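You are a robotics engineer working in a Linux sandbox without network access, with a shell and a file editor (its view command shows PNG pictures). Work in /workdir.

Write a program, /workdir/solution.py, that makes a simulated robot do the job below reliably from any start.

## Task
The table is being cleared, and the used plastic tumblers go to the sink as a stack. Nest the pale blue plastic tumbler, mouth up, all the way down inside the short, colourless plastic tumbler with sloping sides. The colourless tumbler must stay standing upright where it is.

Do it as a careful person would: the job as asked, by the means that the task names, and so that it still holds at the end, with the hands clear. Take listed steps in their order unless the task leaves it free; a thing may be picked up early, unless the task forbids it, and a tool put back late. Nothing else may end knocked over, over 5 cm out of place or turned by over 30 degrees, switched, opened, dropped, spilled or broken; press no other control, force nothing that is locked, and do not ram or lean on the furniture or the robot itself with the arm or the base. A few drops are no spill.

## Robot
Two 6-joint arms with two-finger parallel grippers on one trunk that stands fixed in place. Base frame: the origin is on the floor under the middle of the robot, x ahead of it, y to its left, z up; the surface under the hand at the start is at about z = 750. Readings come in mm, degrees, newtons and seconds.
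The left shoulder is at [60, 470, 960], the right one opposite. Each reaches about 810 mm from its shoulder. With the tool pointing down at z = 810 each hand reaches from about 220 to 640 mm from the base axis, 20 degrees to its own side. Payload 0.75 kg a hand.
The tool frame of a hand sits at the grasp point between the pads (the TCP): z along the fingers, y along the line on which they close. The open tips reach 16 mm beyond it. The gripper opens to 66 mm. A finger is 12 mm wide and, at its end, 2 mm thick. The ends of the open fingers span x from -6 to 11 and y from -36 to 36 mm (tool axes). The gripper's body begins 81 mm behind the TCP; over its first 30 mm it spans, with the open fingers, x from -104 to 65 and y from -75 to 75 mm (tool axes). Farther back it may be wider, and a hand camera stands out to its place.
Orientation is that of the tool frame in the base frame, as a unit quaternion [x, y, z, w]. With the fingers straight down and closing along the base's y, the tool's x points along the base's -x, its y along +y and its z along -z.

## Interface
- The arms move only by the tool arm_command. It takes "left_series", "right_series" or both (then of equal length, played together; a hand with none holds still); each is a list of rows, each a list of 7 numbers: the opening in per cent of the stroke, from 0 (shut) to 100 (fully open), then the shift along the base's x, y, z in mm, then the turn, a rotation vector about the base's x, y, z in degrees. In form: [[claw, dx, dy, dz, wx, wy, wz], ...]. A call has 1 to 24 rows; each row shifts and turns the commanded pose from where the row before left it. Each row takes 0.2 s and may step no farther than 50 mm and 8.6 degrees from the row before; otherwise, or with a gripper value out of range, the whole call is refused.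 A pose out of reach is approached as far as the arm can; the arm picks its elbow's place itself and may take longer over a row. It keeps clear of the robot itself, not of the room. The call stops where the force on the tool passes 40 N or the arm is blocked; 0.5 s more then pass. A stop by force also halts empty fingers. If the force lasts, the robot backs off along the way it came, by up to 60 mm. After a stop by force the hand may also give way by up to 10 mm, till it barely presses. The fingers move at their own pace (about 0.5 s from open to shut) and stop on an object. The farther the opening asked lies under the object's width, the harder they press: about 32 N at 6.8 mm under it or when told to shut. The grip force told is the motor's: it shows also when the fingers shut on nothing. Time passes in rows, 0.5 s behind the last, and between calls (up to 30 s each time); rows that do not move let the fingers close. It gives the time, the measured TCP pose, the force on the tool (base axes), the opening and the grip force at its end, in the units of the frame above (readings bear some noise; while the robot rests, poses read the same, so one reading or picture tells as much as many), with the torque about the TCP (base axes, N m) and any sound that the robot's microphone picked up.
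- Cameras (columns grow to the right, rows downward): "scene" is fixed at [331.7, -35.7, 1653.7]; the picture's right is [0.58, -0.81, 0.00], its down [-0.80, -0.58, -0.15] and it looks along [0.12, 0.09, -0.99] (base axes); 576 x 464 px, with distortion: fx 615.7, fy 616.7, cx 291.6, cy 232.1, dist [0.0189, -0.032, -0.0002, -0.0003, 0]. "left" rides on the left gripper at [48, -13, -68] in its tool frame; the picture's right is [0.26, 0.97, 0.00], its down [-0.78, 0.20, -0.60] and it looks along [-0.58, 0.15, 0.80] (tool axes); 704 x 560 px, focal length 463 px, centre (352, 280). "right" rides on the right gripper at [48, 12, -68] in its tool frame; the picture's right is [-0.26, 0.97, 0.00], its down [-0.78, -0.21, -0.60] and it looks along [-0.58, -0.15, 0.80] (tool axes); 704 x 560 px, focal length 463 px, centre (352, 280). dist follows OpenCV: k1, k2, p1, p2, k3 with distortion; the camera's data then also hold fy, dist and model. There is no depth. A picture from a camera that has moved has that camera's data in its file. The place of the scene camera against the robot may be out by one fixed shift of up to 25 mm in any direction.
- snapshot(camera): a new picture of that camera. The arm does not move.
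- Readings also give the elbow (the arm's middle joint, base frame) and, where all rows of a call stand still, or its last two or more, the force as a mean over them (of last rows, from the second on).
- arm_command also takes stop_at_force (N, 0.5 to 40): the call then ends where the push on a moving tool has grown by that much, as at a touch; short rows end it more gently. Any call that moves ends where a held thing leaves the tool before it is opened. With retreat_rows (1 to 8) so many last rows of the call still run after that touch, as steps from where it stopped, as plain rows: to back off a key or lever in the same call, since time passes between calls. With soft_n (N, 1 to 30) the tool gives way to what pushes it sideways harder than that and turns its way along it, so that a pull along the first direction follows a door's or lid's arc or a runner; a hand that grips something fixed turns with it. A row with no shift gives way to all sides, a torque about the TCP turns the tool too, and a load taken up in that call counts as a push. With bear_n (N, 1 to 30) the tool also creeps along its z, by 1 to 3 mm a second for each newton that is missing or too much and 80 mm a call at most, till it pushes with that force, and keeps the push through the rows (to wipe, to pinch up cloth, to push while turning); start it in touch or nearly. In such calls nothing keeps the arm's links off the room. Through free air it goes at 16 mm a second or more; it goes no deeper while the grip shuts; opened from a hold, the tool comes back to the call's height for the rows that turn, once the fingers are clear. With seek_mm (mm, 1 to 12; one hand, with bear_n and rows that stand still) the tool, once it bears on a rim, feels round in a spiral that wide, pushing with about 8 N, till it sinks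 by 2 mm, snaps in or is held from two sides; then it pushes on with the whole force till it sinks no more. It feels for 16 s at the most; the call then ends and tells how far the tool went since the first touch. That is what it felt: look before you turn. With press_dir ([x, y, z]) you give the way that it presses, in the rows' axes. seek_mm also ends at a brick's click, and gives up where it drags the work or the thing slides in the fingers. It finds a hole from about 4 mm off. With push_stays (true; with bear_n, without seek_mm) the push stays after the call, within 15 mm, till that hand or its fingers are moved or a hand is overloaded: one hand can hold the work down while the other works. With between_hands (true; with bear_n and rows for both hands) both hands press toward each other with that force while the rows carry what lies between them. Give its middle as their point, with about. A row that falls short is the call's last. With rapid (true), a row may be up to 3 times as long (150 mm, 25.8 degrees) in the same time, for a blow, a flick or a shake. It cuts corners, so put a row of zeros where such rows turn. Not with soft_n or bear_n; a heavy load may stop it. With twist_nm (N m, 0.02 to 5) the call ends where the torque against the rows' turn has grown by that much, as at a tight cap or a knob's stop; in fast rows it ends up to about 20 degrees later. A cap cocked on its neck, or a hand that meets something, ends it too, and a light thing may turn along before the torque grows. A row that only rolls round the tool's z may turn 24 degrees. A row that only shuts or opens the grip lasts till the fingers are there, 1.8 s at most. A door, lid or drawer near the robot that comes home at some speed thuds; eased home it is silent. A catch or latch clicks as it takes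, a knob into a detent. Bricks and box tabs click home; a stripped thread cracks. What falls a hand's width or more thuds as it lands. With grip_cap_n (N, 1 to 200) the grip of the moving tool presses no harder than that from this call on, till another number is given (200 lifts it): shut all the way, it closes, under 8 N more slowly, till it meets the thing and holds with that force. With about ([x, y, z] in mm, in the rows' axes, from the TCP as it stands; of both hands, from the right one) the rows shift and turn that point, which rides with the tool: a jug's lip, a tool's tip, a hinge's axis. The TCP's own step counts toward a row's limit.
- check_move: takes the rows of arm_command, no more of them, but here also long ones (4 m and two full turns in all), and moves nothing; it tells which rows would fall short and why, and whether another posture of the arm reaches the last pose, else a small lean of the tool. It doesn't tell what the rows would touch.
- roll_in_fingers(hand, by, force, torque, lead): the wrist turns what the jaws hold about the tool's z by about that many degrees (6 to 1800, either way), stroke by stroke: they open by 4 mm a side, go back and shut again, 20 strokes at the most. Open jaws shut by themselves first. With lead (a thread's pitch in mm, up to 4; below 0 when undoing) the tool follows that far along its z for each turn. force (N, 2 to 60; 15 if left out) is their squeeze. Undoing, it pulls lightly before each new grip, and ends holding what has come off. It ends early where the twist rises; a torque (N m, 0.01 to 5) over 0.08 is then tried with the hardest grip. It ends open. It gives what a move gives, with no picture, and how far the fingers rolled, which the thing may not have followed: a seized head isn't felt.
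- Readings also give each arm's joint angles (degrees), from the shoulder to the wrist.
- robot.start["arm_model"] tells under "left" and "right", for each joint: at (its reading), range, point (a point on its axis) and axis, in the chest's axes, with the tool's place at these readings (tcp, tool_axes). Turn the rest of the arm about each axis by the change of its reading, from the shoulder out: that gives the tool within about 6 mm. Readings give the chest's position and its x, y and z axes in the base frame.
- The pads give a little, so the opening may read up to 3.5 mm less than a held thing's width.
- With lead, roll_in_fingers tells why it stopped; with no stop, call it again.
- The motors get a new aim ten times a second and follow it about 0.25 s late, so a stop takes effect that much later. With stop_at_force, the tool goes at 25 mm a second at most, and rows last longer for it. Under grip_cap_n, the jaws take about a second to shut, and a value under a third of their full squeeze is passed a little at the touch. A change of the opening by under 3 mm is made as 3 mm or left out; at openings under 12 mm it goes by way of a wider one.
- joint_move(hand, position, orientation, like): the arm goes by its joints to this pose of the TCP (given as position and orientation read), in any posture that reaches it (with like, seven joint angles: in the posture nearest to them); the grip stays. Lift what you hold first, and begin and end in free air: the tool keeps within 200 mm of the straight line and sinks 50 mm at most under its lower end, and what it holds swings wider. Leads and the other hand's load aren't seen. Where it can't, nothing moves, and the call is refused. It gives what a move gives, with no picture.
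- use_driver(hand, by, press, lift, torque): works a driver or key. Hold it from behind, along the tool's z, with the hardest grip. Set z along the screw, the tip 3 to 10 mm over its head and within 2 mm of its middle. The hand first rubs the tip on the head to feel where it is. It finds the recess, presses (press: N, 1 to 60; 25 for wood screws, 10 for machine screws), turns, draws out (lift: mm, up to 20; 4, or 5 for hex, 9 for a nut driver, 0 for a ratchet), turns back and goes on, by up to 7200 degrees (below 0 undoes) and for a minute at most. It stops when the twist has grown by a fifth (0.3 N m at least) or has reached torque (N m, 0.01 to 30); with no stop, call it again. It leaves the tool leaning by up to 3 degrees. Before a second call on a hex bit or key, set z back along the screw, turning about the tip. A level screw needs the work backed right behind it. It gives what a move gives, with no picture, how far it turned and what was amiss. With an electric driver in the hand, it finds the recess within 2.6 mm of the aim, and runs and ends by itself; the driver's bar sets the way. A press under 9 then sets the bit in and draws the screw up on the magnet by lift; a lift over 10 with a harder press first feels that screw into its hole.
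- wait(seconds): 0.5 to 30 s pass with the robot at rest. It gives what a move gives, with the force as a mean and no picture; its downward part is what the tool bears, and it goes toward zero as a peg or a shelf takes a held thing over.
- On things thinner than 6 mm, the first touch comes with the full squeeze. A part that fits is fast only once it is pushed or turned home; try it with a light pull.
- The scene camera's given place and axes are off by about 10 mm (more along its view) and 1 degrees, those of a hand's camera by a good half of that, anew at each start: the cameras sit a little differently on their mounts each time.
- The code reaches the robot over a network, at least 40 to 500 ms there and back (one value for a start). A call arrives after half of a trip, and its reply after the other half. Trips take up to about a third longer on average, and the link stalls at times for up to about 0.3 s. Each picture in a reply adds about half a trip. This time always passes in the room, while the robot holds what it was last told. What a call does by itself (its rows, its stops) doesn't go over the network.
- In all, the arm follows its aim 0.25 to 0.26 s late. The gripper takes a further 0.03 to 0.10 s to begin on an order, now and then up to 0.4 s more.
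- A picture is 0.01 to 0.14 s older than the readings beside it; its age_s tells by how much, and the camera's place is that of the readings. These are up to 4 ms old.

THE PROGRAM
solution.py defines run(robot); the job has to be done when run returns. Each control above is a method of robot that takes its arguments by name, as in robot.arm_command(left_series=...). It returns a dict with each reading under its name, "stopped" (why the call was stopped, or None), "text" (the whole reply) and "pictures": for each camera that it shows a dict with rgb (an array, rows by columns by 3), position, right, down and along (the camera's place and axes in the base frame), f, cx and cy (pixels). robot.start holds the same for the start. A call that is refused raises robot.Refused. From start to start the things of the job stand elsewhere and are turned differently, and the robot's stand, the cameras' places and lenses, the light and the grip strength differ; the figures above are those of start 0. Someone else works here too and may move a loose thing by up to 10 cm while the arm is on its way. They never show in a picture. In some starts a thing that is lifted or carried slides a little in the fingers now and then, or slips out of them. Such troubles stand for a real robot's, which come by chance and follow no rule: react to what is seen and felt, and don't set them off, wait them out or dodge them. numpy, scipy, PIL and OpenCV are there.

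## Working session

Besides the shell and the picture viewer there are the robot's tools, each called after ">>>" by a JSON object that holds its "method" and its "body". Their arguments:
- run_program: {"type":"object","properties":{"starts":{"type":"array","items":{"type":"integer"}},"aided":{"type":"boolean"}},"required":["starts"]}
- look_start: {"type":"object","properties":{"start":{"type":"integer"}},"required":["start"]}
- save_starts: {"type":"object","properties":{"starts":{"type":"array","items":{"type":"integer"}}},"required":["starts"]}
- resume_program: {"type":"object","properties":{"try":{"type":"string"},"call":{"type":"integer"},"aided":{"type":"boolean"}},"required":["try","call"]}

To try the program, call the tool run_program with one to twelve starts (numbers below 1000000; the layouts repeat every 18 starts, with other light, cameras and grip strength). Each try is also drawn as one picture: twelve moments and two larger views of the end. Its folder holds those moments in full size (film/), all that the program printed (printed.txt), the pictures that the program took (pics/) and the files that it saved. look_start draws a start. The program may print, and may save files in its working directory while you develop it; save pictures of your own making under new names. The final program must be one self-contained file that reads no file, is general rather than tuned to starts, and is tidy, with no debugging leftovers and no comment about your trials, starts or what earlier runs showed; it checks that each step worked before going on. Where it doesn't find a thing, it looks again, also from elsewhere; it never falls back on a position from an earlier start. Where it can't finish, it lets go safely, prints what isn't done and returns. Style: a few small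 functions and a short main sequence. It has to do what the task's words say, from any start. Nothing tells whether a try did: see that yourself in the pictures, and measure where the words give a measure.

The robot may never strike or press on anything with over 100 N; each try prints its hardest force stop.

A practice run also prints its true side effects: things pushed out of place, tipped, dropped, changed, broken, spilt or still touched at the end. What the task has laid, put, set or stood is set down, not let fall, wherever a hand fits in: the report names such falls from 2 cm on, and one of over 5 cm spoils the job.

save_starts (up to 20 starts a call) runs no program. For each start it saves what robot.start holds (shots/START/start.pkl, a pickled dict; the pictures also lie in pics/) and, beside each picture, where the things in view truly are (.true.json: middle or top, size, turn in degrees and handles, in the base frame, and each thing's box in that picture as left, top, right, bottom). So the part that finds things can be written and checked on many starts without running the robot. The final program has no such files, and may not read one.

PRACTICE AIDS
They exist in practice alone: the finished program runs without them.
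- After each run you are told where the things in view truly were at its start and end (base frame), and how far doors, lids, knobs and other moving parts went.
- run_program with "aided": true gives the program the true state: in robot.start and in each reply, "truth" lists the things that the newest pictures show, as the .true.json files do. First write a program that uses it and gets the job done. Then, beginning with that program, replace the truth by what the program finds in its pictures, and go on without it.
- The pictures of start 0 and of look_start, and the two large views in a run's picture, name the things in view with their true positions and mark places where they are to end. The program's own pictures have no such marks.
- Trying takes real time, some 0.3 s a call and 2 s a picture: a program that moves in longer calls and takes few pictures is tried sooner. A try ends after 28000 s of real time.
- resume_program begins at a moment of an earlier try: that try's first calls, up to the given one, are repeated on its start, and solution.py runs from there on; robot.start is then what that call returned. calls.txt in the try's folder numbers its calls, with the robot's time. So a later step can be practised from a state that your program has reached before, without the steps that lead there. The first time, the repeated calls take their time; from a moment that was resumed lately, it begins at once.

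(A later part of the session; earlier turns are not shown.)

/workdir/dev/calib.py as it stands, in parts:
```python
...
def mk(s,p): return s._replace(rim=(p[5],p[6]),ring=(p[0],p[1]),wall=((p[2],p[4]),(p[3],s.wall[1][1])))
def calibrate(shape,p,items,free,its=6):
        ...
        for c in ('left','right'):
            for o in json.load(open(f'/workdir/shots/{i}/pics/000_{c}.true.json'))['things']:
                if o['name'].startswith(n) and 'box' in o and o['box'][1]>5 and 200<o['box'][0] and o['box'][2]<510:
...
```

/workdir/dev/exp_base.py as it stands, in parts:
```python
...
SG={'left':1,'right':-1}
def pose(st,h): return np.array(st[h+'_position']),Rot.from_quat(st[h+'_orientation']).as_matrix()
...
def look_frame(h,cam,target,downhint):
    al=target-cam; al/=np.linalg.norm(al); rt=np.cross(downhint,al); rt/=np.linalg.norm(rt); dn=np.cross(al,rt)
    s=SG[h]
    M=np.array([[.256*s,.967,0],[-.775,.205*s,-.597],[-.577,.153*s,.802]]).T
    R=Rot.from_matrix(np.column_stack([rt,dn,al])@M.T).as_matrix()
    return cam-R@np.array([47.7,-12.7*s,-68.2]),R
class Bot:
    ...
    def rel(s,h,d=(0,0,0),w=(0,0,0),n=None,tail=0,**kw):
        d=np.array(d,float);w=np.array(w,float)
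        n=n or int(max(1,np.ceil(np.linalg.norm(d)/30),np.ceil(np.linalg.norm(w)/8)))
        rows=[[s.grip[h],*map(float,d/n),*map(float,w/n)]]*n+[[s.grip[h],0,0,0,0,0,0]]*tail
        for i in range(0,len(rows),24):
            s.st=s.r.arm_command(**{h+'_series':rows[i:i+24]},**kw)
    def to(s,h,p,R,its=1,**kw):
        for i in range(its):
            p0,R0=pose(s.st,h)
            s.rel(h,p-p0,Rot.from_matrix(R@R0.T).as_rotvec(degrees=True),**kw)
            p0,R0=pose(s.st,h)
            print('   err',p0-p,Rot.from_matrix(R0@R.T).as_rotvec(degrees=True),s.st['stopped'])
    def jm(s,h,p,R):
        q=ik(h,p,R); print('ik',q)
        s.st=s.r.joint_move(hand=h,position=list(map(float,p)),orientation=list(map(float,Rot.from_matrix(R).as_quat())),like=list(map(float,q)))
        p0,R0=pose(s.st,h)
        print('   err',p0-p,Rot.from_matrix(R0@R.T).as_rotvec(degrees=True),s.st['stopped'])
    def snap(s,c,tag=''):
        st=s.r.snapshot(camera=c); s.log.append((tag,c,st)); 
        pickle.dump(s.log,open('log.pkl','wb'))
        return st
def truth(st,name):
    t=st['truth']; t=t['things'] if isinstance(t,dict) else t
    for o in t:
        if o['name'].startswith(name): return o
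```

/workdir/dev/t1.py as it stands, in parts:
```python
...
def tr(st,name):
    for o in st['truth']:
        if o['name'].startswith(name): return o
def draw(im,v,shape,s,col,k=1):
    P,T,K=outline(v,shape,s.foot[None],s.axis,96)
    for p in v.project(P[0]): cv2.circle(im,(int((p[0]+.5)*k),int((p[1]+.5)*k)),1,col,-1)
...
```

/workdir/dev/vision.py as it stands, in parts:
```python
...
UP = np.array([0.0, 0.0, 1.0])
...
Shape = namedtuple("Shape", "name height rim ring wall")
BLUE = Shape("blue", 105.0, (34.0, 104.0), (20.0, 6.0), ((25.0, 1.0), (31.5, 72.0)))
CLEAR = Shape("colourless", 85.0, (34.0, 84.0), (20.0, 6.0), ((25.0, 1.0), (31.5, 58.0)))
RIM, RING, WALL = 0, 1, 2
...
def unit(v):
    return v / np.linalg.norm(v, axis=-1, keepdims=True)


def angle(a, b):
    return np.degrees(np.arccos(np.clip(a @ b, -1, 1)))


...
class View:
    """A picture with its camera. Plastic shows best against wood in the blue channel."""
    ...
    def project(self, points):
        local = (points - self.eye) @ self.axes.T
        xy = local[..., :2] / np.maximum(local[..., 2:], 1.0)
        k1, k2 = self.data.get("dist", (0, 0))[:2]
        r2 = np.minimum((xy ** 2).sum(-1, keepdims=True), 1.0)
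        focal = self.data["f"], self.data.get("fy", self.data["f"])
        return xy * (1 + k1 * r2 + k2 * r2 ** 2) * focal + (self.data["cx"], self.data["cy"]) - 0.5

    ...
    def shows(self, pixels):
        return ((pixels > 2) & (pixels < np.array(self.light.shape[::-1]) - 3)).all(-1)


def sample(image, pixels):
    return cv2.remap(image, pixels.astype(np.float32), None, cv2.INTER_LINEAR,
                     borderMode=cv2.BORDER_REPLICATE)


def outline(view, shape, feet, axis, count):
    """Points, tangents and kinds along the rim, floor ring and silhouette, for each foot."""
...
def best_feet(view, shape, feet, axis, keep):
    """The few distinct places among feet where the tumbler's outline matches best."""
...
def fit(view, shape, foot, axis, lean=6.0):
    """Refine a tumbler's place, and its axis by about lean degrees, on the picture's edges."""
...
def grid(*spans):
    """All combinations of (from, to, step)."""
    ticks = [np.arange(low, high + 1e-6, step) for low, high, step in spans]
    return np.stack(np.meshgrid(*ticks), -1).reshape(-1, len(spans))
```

```bash
cd /workdir; sed -i '/\[0,1,2,3,4,6\],4/d' dev/calib.py; python3 dev/calib.py | tail -7
```

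```text
26 [ 20.11   2.04  25.37  31.25   1.56  34.   104.  ] [1.   0.65 1.  ]
21 [20.24  1.34 24.84 31.67 -1.47 34.   84.  ] [1.   0.83 0.92]
21 [20.27  1.34 24.71 31.56 -1.54 34.   84.  ] [1.   0.9  0.94]
21 [20.26  1.33 24.75 31.57 -1.31 34.   84.  ] [1.   0.9  0.93]
21 [20.25  1.36 24.77 31.56 -1.2  34.   84.  ] [1.   0.9  0.92]
21 [20.26  1.37 24.77 31.57 -1.18 34.   84.  ] [1.   0.9  0.94]
21 [20.26  1.36 24.78 31.57 -1.15 34.   84.  ] [1.   0.9  0.93]
```

```bash
cd /workdir; cat > dev/exp2.py <<'E'
def run(robot):
    b=Bot(robot); st=robot.start
    B=np.array(truth(st,'blue')['centre']); S=np.array(truth(st,'short')['centre'])
    for h,C,o in (('left',B,'right'),('right',S,'left')):
        b.jm(o,np.array([330,330.*SG[o],1080]),pose(st,o)[1])
        for el,dist in ((60,200),(45,200),(35,230),(25,200),(15,200)):
            e=np.radians(el); d=np.array([.1,SG[h],0]); d/=np.linalg.norm(d)
            cam=C+dist*(np.cos(e)*d+np.sin(e)*Z)
            p,R=look_frame(h,cam,C*1.,Z)
            try:
                if el==60: b.jm(h,p,R)
                else: b.to(h,p,R)
                b.snap(h,str(el))
            except Exception as ex: print(ex)
        b.rel(h,(0,0,150))
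E
cat dev/exp_base.py dev/exp2.py > solution.py
```

```text
(no output)
```

>>> {"method": "run_program", "body": {"starts": [12,6], "aided": true}}

```text
start 12: the program ran to its end; ended at 20 s after 22 calls; force stops 0; side effects: none; picture: runs/005_start12/film.png
truly, at the start (base frame, mm): blue plastic tumbler middle [469.0, -7.0, 803.0], turned -82.0 degrees; short plastic tumbler middle [331.0, -129.0, 793.0], turned 2.0 degrees; rice crumb middle [557.0, -232.0, 753.0], turned 120.0 degrees; rice crumb middle [550.0, -298.0, 753.0], turned 50.0 degrees; rice crumb middle [562.0, -276.0, 753.0], turned -90.0 degrees; rice crumb middle [590.0, -252.0, 753.0], turned -20.0 degrees; rice crumb middle [622.0, -264.0, 753.0], turned -170.0 degrees
truly, at the end (base frame, mm): blue plastic tumbler middle [469.0, -7.0, 803.0], turned -82.0 degrees; short plastic tumbler middle [331.0, -129.0, 793.0], turned 2.0 degrees; rice crumb middle [550.0, -298.0, 753.0], turned 50.0 degrees; rice crumb middle [557.0, -232.0, 753.0], turned 120.0 degrees; rice crumb middle [562.0, -276.0, 753.0], turned -90.0 degrees; rice crumb middle [590.0, -252.0, 753.0], turned -20.0 degrees; rice crumb middle [622.0, -264.0, 753.0], turned -170.0 degrees; dirty spoon middle [730.0, -361.0, 766.0], turned 0.0 degrees; swirl plate middle [710.0, -392.0, 761.0], turned -90.0 degrees
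ik [ 27.5 -10.    0.   97.3  -0.2  93.3  27.5]
   err [ 3.3  3.9 -7.6] [-0.6  1.  -0.2] None
ik None
'NoneType' object is not iterable
   err [-5.6  3.4  2.9] [0.6 2.1 0.2] None
   err [  1.6   0.4 -19.8] [ 1.4  1.4 -0.3] None
   err [-2.5  0.7 -0.8] [-0.   0.2  0.2] None
   err [ 1.3 -1.7 13.1] [-0.8 -1.1  0.3] None
ik [ 27.7 -10.    0.   97.3  -0.5  93.3  27.6]
   err [ 3.1 -2.9 -8.5] [ 0.6  1.3 -0.5] None
ik [ 48.   17.    0.  100.5  -5.3  67.1 -60.2]
   err [ 0.5 -1.3 -0.3] [-0.   0.2 -0.6] None
   err [ -5.    0.6 -12.8] [-1.8  1.   0.9] None
   err [0.2 2.  1.9] [0.5 0.2 0. ] None
   err [ 3.5  0.3 12. ] [ 1.  -1.4 -0.2] None
   err [ 2.4 -0.6 -0.5] [ 0.1  0.  -0.3] None

start 6: the program ran to its end; ended at 20 s after 22 calls; force stops 0; side effects: none; picture: runs/005_start6/film.png
truly, at the start (base frame, mm): blue plastic tumbler middle [246.0, 44.0, 803.0], turned 94.0 degrees; short plastic tumbler middle [434.0, 26.0, 793.0], turned 171.0 degrees; rice crumb middle [507.0, -182.0, 753.0], turned 120.0 degrees; rice crumb middle [512.0, -226.0, 753.0], turned -90.0 degrees; rice crumb middle [500.0, -248.0, 753.0], turned 50.0 degrees; rice crumb middle [540.0, -202.0, 753.0], turned -20.0 degrees; rice crumb middle [572.0, -214.0, 753.0], turned -170.0 degrees
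truly, at the end (base frame, mm): blue plastic tumbler middle [246.0, 44.0, 803.0], turned 94.0 degrees; short plastic tumbler middle [434.0, 26.0, 793.0], turned 171.0 degrees; rice crumb middle [507.0, -182.0, 753.0], turned 120.0 degrees; rice crumb middle [540.0, -202.0, 753.0], turned -20.0 degrees; rice crumb middle [512.0, -226.0, 753.0], turned -90.0 degrees; rice crumb middle [572.0, -214.0, 753.0], turned -170.0 degrees; dirty teaspoon middle [713.0, -196.0, 790.0], turned -104.0 degrees; blue pattern bowl middle [728.0, -165.0, 776.0], turned -90.0 degrees; dirty teaspoon middle [744.0, -197.0, 790.0], turned -64.0 degrees; flower mug middle [734.0, 114.0, 798.0], turned 73.0 degrees; swirl plate middle [660.0, -342.0, 761.0], turned -90.0 degrees; dish rag middle [619.0, 264.0, 753.0], its own corners [[520.0, 370.0, 754.0], [602.0, 122.0, 754.0], [712.0, 159.0, 755.0], [634.0, 404.0, 753.0]], 99% lying open
ik [27.7 -9.9  0.  97.2 -0.5 93.4 27.6]
   err [ 2.9  2.7 -7. ] [-0.6  1.1  0.2] None
ik [ 64.1  20.2   0.   93.4  -3.7  72.1 -45.1]
   err [ 0.6  0.9 -0.4] [0.1 0.3 0.6] None
   err [ -2.   2. -13.] [ 2.   0.7 -0.9] None
   err [-0.7 -2.4  1.6] [-0.3  0.2  0.1] None
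   err [ 1.4  0.4 12.4] [-1.5 -1.3 -0. ] None
   err [ 3.9 -1.8 -2.4] [ 0.  -0.3  0. ] None
ik [ 27.5 -10.    0.   97.3  -0.1  93.2  27.3]
   err [  0.6  -2.  -12.8] [ 0.7  2.2 -0.6] None
ik None
'NoneType' object is not iterable
   err [-2.9 -6.7  0.7] [ 0.   1.9 -0.4] None
   err [ -1.6   3.1 -17.9] [-1.2  0.9  0.3] None
   err [-1.2 -0.7  0.7] [ 0.  -0.1  0. ] None
   err [ 1.3  2.4 13.6] [ 1.1 -0.8 -0.3] None
```

```bash
cd /workdir; cat > dev/calib2.py <<'E'
from calib import *
from t1 import tr,draw
ims=[]
for shape,n,cam,p in ((BLUE,'blue','left',[20.1,2,25.2,31.25,1,34,104.]),(CLEAR,'short','right',[20.2,1.5,25,31.5,0,34,84.])):
    items=[]; p=np.array(p)
    for run in ('005_start12','005_start6'):
        for tag,c,st in pickle.load(open(f'/workdir/runs/{run}/log.pkl','rb')):
            if c!=cam: continue
            v=View(st['pictures'][c]); f=np.array(tr(st,n)['centre'])-shape.height/2*UP
            B=np.linalg.svd(unit(f+50*UP-v.eye)[None])[2]; sh=mk(shape,p)
            ss=[fit(v,sh,x,UP) for x in best_feet(v,sh,f+grid((-24,24,8),(-36,36,2),(-36,36,2))@B,UP,3)]
            s=max(ss,key=lambda s:s.seen.sum()); items.append([v,s.foot,s.axis]); print(tag,s.foot-f,s.axis*57.3,s.seen)
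    p=calibrate(shape,p,items,[0,1,2,3,4],5)
    for v,f,a in (items[1],items[3]):
        s=fit(v,mk(shape,p),f,a); im=cv2.resize((255*(v.data['rgb'][:,:,::-1]/255.)**.7).astype(np.uint8),None,fx=3,fy=3,interpolation=cv2.INTER_CUBIC); draw(im,v,mk(shape,p),s,(0,0,255),3)
        u=(v.project(s.foot+shape.height/2*s.axis)*3).astype(int); ims.append(im[max(0,u[1]-450):,u[0]-260:u[0]+260][:900])
cv2.imwrite('/workdir/v/a.jpg',cv2.resize(np.hstack(ims),None,fx=.85,fy=.85),[1,92])
E
cd dev; python3 calib2.py
```

```text
45 [  0.58  -2.09 -12.35] [ 1.18 -0.67 57.28] [0.98 0.4  0.9 ]
35 [ -0.57  -5.79 -11.26] [ 1.41 -0.28 57.28] [0.97 0.31 0.96]
25 [-0.38 -9.13 -8.41] [ 1.29 -0.07 57.29] [0.8  0.31 0.86]
15 [ -0.58 -11.4   -4.48] [ 1.54  0.18 57.28] [0.83 0.17 0.93]
60 [-5.47 -7.47  5.7 ] [-0.03  2.34 57.25] [1.   0.25 0.96]
45 [-2.6  -6.13  6.28] [-0.64  2.45 57.24] [1.   0.21 0.88]
35 [ 1.21 -4.94  6.67] [-1.11  2.2  57.25] [0.95 0.23 0.92]
25 [ 3.55 -2.51  3.29] [-1.38  1.47 57.26] [0.91 0.25 0.64]
15 [ 3.55  2.81 -0.5 ] [-1.15  0.66 57.28] [0.93 0.12 0.97]
9 [ 20.13   3.32  25.5   31.16   1.89  34.   104.  ] [0.95 0.25 0.89]
9 [ 20.13   3.59  25.52  31.15   2.01  34.   104.  ] [0.92 0.6  0.97]
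9 [ 20.1    3.67  25.51  31.12   2.11  34.   104.  ] [0.94 0.58 0.99]
9 [ 20.09   3.73  25.5   31.1    2.18  34.   104.  ] [0.94 0.62 1.  ]
9 [ 20.08   3.74  25.49  31.09   2.18  34.   104.  ] [0.94 0.65 0.97]
60 [  6.22 -10.07  -2.23] [-0.99  2.99 57.21] [0.97 0.92 0.93]
45 [-1.85 -5.28 -5.71] [ 0.23  2.04 57.26] [0.9  0.79 0.86]
35 [-9.9  -1.99 -6.33] [ 1.29  1.41 57.27] [0.88 0.9  0.81]
25 [-13.29   4.63  -3.15] [ 1.67  0.63 57.27] [0.9  0.71 0.62]
15 [-15.53   9.04   2.36] [ 1.75 -0.09 57.27] [0.66 0.35 0.76]
45 [ 4.53 -8.9   1.78] [-3.46  1.92 57.16] [0.9  0.79 0.76]
35 [ -0.01 -10.63  -2.9 ] [-2.59  2.28 57.2 ] [0.84 0.94 0.67]
25 [ -4.72 -11.62  -6.32] [-2.11  2.74 57.2 ] [0.89 0.48 0.71]
15 [ -9.18 -17.08  -8.01] [-1.25  3.59 57.17] [0.04 0.92 0.89]
9 [20.17  3.48 25.23 31.12  1.91 34.   84.  ] [0.89 0.75 0.76]
9 [20.17  3.71 25.24 31.07  2.15 34.   84.  ] [0.98 0.94 1.  ]
9 [20.15  3.75 25.26 31.03  2.28 34.   84.  ] [0.98 0.94 1.  ]
9 [20.14  3.78 25.27 31.01  2.37 34.   84.  ] [0.98 0.94 1.  ]
9 [20.14  3.79 25.27 31.    2.39 34.   84.  ] [0.98 0.94 1.  ]
```

View /workdir/v/a.jpg

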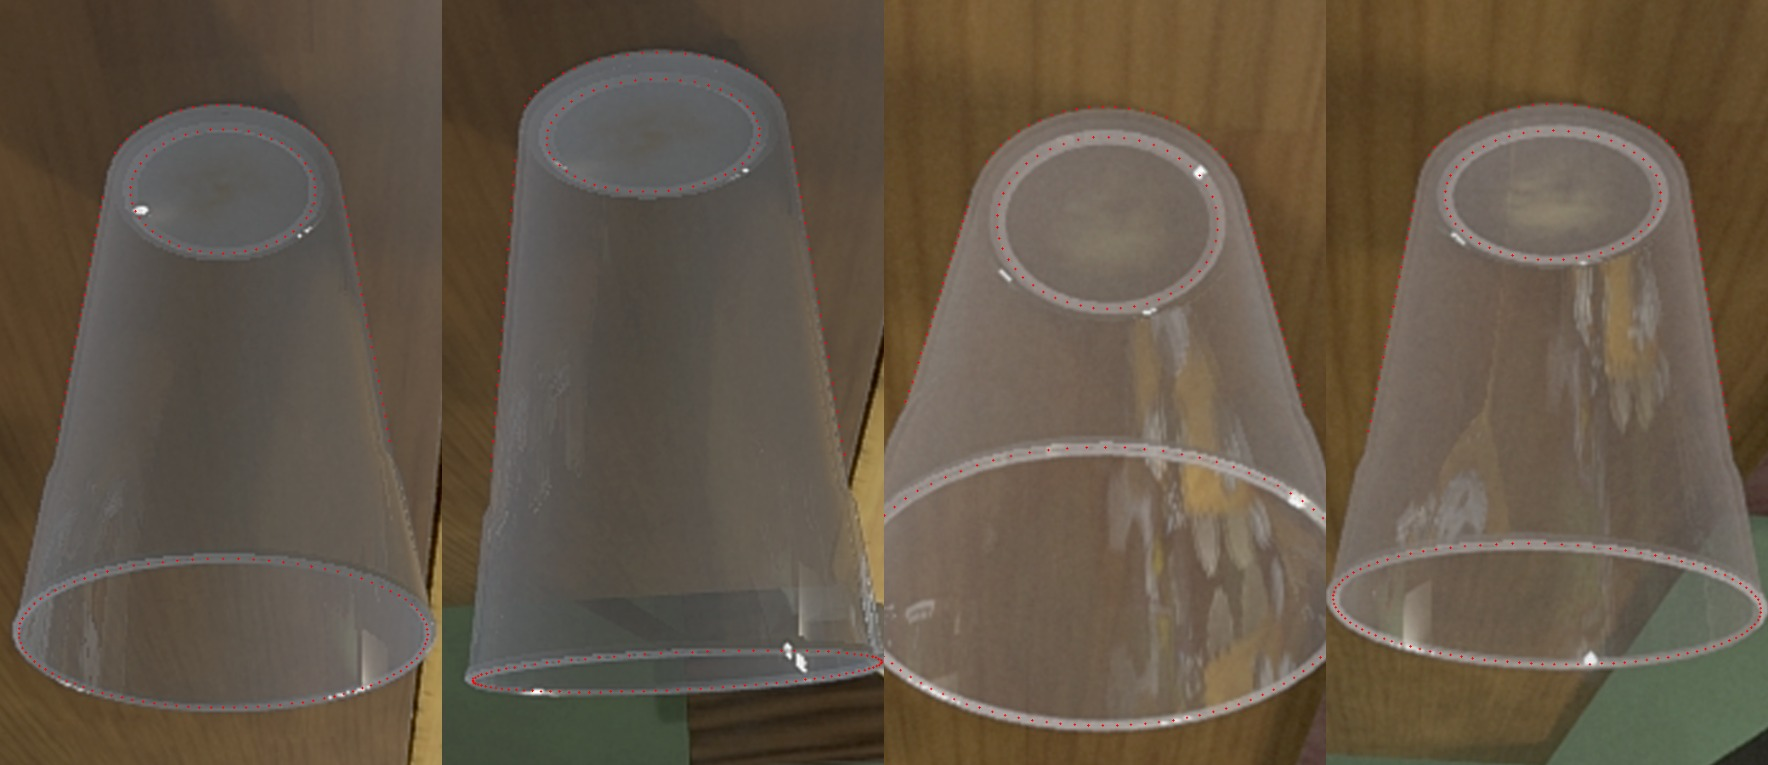

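```bash
cd /workdir; python3 - <<'E'
s=open('dev/vision.py').read()
s=s.replace('(34.0, 104.0), (20.0, 6.0), ((25.0, 1.0), (31.5, 72.0))','(34.25, 104.0), (20.25, 2.8), ((25.6, 1.4), (31.35, 72.0))')
s=s.replace('(34.0, 84.0), (20.0, 6.0), ((25.0, 1.0), (31.5, 58.0))','(34.25, 84.0), (20.3, 3.0), ((25.45, 1.6), (31.25, 58.0))')
open('dev/vision.py','w').write(s)
E
cat > dev/t2.py <<'E'
from t1 import *
import json
def tint(view, shape, s):
    P,T,K=outline(view,shape,s.foot[None],s.axis,48); P=P[0]
    px=view.project(P); hull=cv2.convexHull(px.astype(np.float32))[:,0]; mid=view.project(s.foot+.6*shape.height*s.axis)
    ins=np.concatenate([mid+(hull-mid)*k for k in (.45,.65,.85)]); out=np.concatenate([mid+(hull-mid)*k for k in (1.15,1.25,1.35)])
    ci=sample(view.rgb,ins[None])[0]+3; co=sample(view.rgb,out[None])[0]+3; cr=sample(view.rgb,px[K==RIM][None])[0]+3
    f=lambda c: np.median(np.log(c[:,2]/c[:,0]))
    return f(ci),f(co),f(cr),np.median(ci[:,2])/np.median(cr[:,2]),np.median(ci,0),np.median(co,0)
rows=[]
for i in range(int(sys.argv[1]),int(sys.argv[2])):
    st=pickle.load(open(f'/workdir/shots/{i}/start.pkl','rb'))
    T={o['name'].split()[0]:o for o in json.load(open(f'/workdir/shots/{i}/pics/000_scene.true.json'))['things']}
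    v=View(st['pictures']['scene'])
    for shape,n in ((BLUE,'blue'),(CLEAR,'short')):
        t=time.time()
        for x in best_feet(v,shape,grid((150,700,2.5),(-450,450,2.5),(750,750,1)),UP,4):
            s=fit(v,shape,x,UP,1.5)
            d={k:np.linalg.norm(s.foot[:2]-T[k]['centre'][:2]) for k in ('blue','short')}
            k=min(d,key=d.get); k=k if d[k]<45 else 'none'
            rows.append((i,n,k,s.foot-np.r_[T[k if k!='none' else n]['centre'][:2],750],angle(s.axis,UP),s.seen,tint(v,shape,s),time.time()-t))
pickle.dump(rows,open(f'/tmp/rows{sys.argv[1]}.pkl','wb'))
E
cd dev; (python3 t2.py 0 29 & python3 t2.py 29 58; wait); python3 - <<'E'
import pickle,numpy as np
np.set_printoptions(precision=2,suppress=True,linewidth=200)
R=pickle.load(open('/tmp/rows0.pkl','rb'))+pickle.load(open('/tmp/rows29.pkl','rb'))
print('time',np.mean([r[-1] for r in R]))
for n in ('blue','short'):
  for k in ('blue','short','none'):
    X=[r for r in R if r[1]==n and r[2]==k]
    if k!='none':
        best={}
        for r in X:
            if r[0] not in best or r[5].sum()>best[r[0]][5].sum(): best[r[0]]=r
        X=list(best.values())
    A=np.array([[*r[3],r[4],*r[5],r[5].sum(),*r[6][:4],r[6][0]-r[6][1]] for r in X])
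    print(n,'on',k,len(X)); print(np.percentile(A,[0,5,50,95,100],axis=0))
E
```

```text
time 1.3833089255053421
blue on blue 58
[[-27.47 -31.88 -19.26   0.09   0.73   0.4    0.     1.94  -0.2   -1.3   -0.25   0.67   0.5 ]
 [-22.11 -17.87  -5.35   0.22   0.89   0.5    0.14   2.01  -0.1   -1.21  -0.19   0.74   0.6 ]
 [ -1.58  -0.55  11.74   0.68   0.99   0.77   1.     2.62   0.03  -0.91  -0.     0.92   0.95]
 [ 15.3   17.74  27.78   1.23   1.     1.     1.     2.88   0.14  -0.64   0.08   1.03   1.14]
 [ 21.84  28.59  41.43   1.91   1.     1.     1.     2.9    0.17  -0.53   0.11   1.1    1.22]]
blue on short 58
[[-28.63 -36.79 -44.46   0.36   0.6    0.17   0.     1.31  -0.57  -1.06  -0.53   0.64   0.16]
 [-22.12 -20.45 -35.56   0.58   0.78   0.39   0.     1.85  -0.43  -0.92  -0.36   0.68   0.19]
 [  1.52  -2.11 -10.29   3.     0.99   0.92   0.96   2.68  -0.29  -0.7   -0.23   0.78   0.4 ]
 [ 22.56  17.95   7.29   4.83   1.     1.     1.     2.96  -0.19  -0.47  -0.12   0.87   0.56]
 [ 26.61  24.87  17.04   5.55   1.     1.     1.     3.    -0.16  -0.35  -0.11   0.88   0.61]]
blue on none 82
[[-397.09 -583.4  -107.48    0.03    0.      0.      0.18    0.51   -1.14   -1.11   -1.07    0.25   -1.08]
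 [-313.55 -442.26  -41.97    0.36    0.07    0.      0.24    0.56   -0.89   -0.91   -0.89    0.45   -0.32]
 [-102.39 -151.75   -7.33    1.48    0.23    0.17    0.47    0.87   -0.14   -0.26   -0.11    0.97    0.06]
 [ 244.85  191.46   42.55    3.58    0.41    0.35    0.76    1.27    0.04   -0.      0.03    1.18    0.7 ]
 [ 326.    241.95  109.69    6.13    0.5     0.54    0.99    1.62    0.06    0.08    0.05    1.68    0.85]]
short on blue 58
[[-41.03 -29.62   3.17   0.66   0.65   0.1    0.     1.58  -0.2   -1.3   -0.25   0.67   0.5 ]
 [-26.86 -20.89  15.88   1.4    0.69   0.41   0.31   1.99  -0.1   -1.21  -0.2    0.73   0.6 ]
 [ -3.23  -4.16  36.9    3.76   0.98   0.74   0.98   2.51   0.03  -0.91   0.     0.93   0.95]
 [ 12.03  14.01  61.72   5.71   1.     1.     1.     2.83   0.14  -0.64   0.08   1.02   1.14]
 [ 24.16  25.75  69.48   6.47   1.     1.     1.     2.92   0.17  -0.53   0.11   1.1    1.21]]
short on short 58
[[-29.21 -31.97 -18.33   0.12   0.62   0.44   0.     1.67  -0.56  -1.06  -0.51   0.63   0.16]
 [-23.55 -16.55  -7.97   0.23   0.76   0.81   0.     1.99  -0.43  -0.92  -0.36   0.67   0.19]
 [ -1.12   0.04  10.66   0.79   0.99   0.94   0.92   2.72  -0.29  -0.7   -0.22   0.78   0.4 ]
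 [ 14.5   16.87  29.17   1.61   1.     1.     1.     2.97  -0.19  -0.5   -0.12   0.85   0.54]
 [ 22.37  25.15  46.48   2.36   1.     1.     1.     3.    -0.15  -0.36  -0.12   0.89   0.61]]
short on none 72
[[-344.79 -325.25  -96.65    0.49    0.08    0.      0.17    0.5    -1.01   -0.94   -0.99    0.28   -0.45]
 [-301.16 -274.85  -55.42    0.69    0.12    0.      0.23    0.63   -0.69   -0.83   -0.73    0.64   -0.12]
 [ -27.77   -6.98   -5.91    2.05    0.22    0.17    0.51    0.94   -0.07   -0.19   -0.08    0.96    0.02]
 [ 302.92  399.48   57.68    4.41    0.41    0.35    0.83    1.26    0.06    0.02    0.04    1.25    0.47]
 [ 445.01  589.21   74.14    7.32    0.45    0.42    1.      1.33    0.11    0.12    0.12    1.66    0.84]]
```

```bash
cd /workdir/dev; cat > t3.py <<'E'
from t1 import *
import json
src=open('t2.py').read(); exec(src[src.index('def tint'):src.index('rows=[]')])
R=pickle.load(open('/tmp/rows0.pkl','rb'))+pickle.load(open('/tmp/rows29.pkl','rb'))
D={'blue':[],'short':[]}
for r in R:
    if r[1]==r[2] and r[5][0]>.6: D[r[1]].append(r[6][:4])
n0={k:len(v) for k,v in D.items()}
for i in range(58):
    st=pickle.load(open(f'/workdir/shots/{i}/start.pkl','rb'))
    for c in ('left','right'):
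        for o in json.load(open(f'/workdir/shots/{i}/pics/000_{c}.true.json'))['things']:
            n=o['name'].split()[0]
            if n in D and 'box' in o:
                sh=BLUE if n=='blue' else CLEAR
                v=View(st['pictures'][c]); f=np.array(o['centre'])-sh.height/2*UP
                B=np.linalg.svd(unit(f+50*UP-v.eye)[None])[2]
                ss=[fit(v,sh,x,UP) for x in best_feet(v,sh,f+grid((-24,24,12),(-36,36,2),(-36,36,2))@B,UP,2)]
                if not ss: continue
                s=max(ss,key=lambda s:s.seen.sum())
                if s.seen[0]>.6: D[n].append(tint(v,sh,s)[:4])
for w in (.3,.4,.5,.6,.7):
    for k in D:
        A=np.array(D[k]); x=A[:,0]-w*A[:,1]
        print(w,k,np.percentile(x[:n0[k]],[0,5,50,95,100]),np.percentile(x[n0[k]:],[0,5,50,95,100]),len(x)-n0[k])
E
python3 t3.py
```

```text
0.3 blue [0.09 0.14 0.3  0.4  0.41] [-0.05  0.    0.29  0.4   0.43] 47
0.3 short [-0.27 -0.24 -0.09  0.01  0.01] [-0.5  -0.44 -0.08  0.07  0.09] 36
0.4 blue [0.16 0.21 0.39 0.5  0.51] [0.01 0.08 0.38 0.49 0.52] 47
0.4 short [-0.21 -0.16 -0.02  0.07  0.1 ] [-0.4  -0.33  0.    0.15  0.18] 36
0.5 blue [0.22 0.28 0.49 0.61 0.62] [0.08 0.15 0.47 0.58 0.62] 47
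0.5 short [-0.14 -0.08  0.06  0.15  0.18] [-0.3  -0.23  0.07  0.22  0.27] 36
0.6 blue [0.29 0.35 0.58 0.72 0.73] [0.15 0.22 0.54 0.68 0.71] 47
0.6 short [-0.08 -0.03  0.12  0.22  0.27] [-0.21 -0.13  0.16  0.31  0.35] 36
0.7 blue [0.34 0.41 0.67 0.82 0.83] [0.22 0.28 0.63 0.78 0.81] 47
0.7 short [-0.01  0.02  0.19  0.29  0.35] [-0.12 -0.03  0.25  0.4   0.44] 36
```

```bash
cd /workdir/dev; cat > t4.py <<'E'
from t1 import *
import json
D=[]
for i in range(58):
    st=pickle.load(open(f'/workdir/shots/{i}/start.pkl','rb'))
    for c in ('scene','left','right'):
        for o in json.load(open(f'/workdir/shots/{i}/pics/000_{c}.true.json'))['things']:
            n=o['name'].split()[0]
            if n in ('blue','short') and 'box' in o:
                v=View(st['pictures'][c]); top=np.r_[o['centre'][:2],o['foot_top_z'][1]]; out=[]
                B=np.linalg.svd(unit(top-v.eye)[None])[2]
                for sh in (BLUE,CLEAR):
                    ss=[fit(v,sh,x,UP,1.5 if c=='scene' else 6) for x in best_feet(v,sh,top-sh.height*UP+grid((-24,24,12),(-40,40,2),(-40,40,2))@B,UP,2)]
                    if ss: out.append(max(ss,key=lambda s:s.seen.sum()))
                if len(out)==2 and max(s.seen[0] for s in out)>.55: D.append((i,c,n,out))
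pickle.dump(D,open('/tmp/D.pkl','wb'))
E
python3 t4.py; cat > t5.py <<'E'
from t1 import *
D=pickle.load(open('/tmp/D.pkl','rb')); F=[]
for i,c,n,out in D:
    v=View(pickle.load(open(f'/workdir/shots/{i}/start.pkl','rb'))['pictures'][c])
    k=int(out[1].seen.sum()>out[0].seen.sum()); sh=(BLUE,CLEAR)[k]; s=out[k]
    P,T,K=outline(v,sh,s.foot[None],s.axis,48); px=v.project(P[0]); mid=v.project(s.foot+.6*sh.height*s.axis)
    hull=cv2.convexHull(px.astype(np.float32))[:,0]; hull=hull[v.shows(hull)]
    def hue(p):
        c=sample(v.rgb,p[None])[0]+3; return np.log(c[:,2]/c[:,0])
    a,b,r=hue(mid+.85*(hull-mid)),hue(mid+1.15*(hull-mid)),hue(px[K==RIM])
    ins=hue(mid+.5*(hull-mid))
    F.append([c=='scene',n=='blue',np.median(a-.5*b),np.median(a-.6*b),np.median(r),np.percentile(r,75),np.percentile(ins,80)-.5*np.percentile(b,50),out[0].seen.sum()-out[1].seen.sum(),angle(out[1].axis,UP)-angle(out[0].axis,UP)])
F=np.array(F)
for sc in (1,0):
    for b in (1,0):
        X=F[(F[:,0]==sc)&(F[:,1]==b),2:]; print('scene' if sc else 'hand','blue' if b else 'short',len(X)); print(np.percentile(X,[0,5,50,95,100],axis=0))
E
python3 t5.py
```

```text
scene blue 58
[[ 0.23  0.29 -0.25 -0.11  0.26 -0.14  0.17]
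 [ 0.28  0.35 -0.19 -0.08  0.36 -0.05  0.68]
 [ 0.45  0.54 -0.    0.05  0.52  0.06  2.85]
 [ 0.57  0.67  0.08  0.12  0.62  0.43  5.15]
 [ 0.58  0.69  0.11  0.13  0.65  0.93  5.47]]
scene short 58
[[-0.16 -0.1  -0.51 -0.32 -0.2  -0.42 -4.68]
 [-0.14 -0.06 -0.36 -0.3  -0.03 -0.19 -4.14]
 [ 0.02  0.1  -0.23 -0.18  0.11 -0.01 -2.32]
 [ 0.13  0.21 -0.12 -0.1   0.22  0.08  0.38]
 [ 0.16  0.22 -0.12 -0.04  0.26  0.11  1.22]]
hand blue 47
[[ 0.19  0.28 -0.21 -0.11  0.35  0.33 -0.87]
 [ 0.26  0.34 -0.14 -0.06  0.37  0.38  0.26]
 [ 0.43  0.52  0.04  0.08  0.56  0.64  1.97]
 [ 0.57  0.66  0.17  0.19  0.61  1.15  6.68]
 [ 0.58  0.68  0.2   0.23  0.64  1.29 11.59]]
hand short 42
[[-0.29 -0.18 -0.5  -0.4  -0.08 -1.3  -3.77]
 [-0.23 -0.13 -0.42 -0.3   0.02 -1.15 -2.51]
 [ 0.05  0.13 -0.15 -0.12  0.19 -0.55 -0.93]
 [ 0.21  0.3  -0.06 -0.04  0.31 -0.03  1.1 ]
 [ 0.22  0.31 -0.03 -0.01  0.32  0.06  1.6 ]]
```

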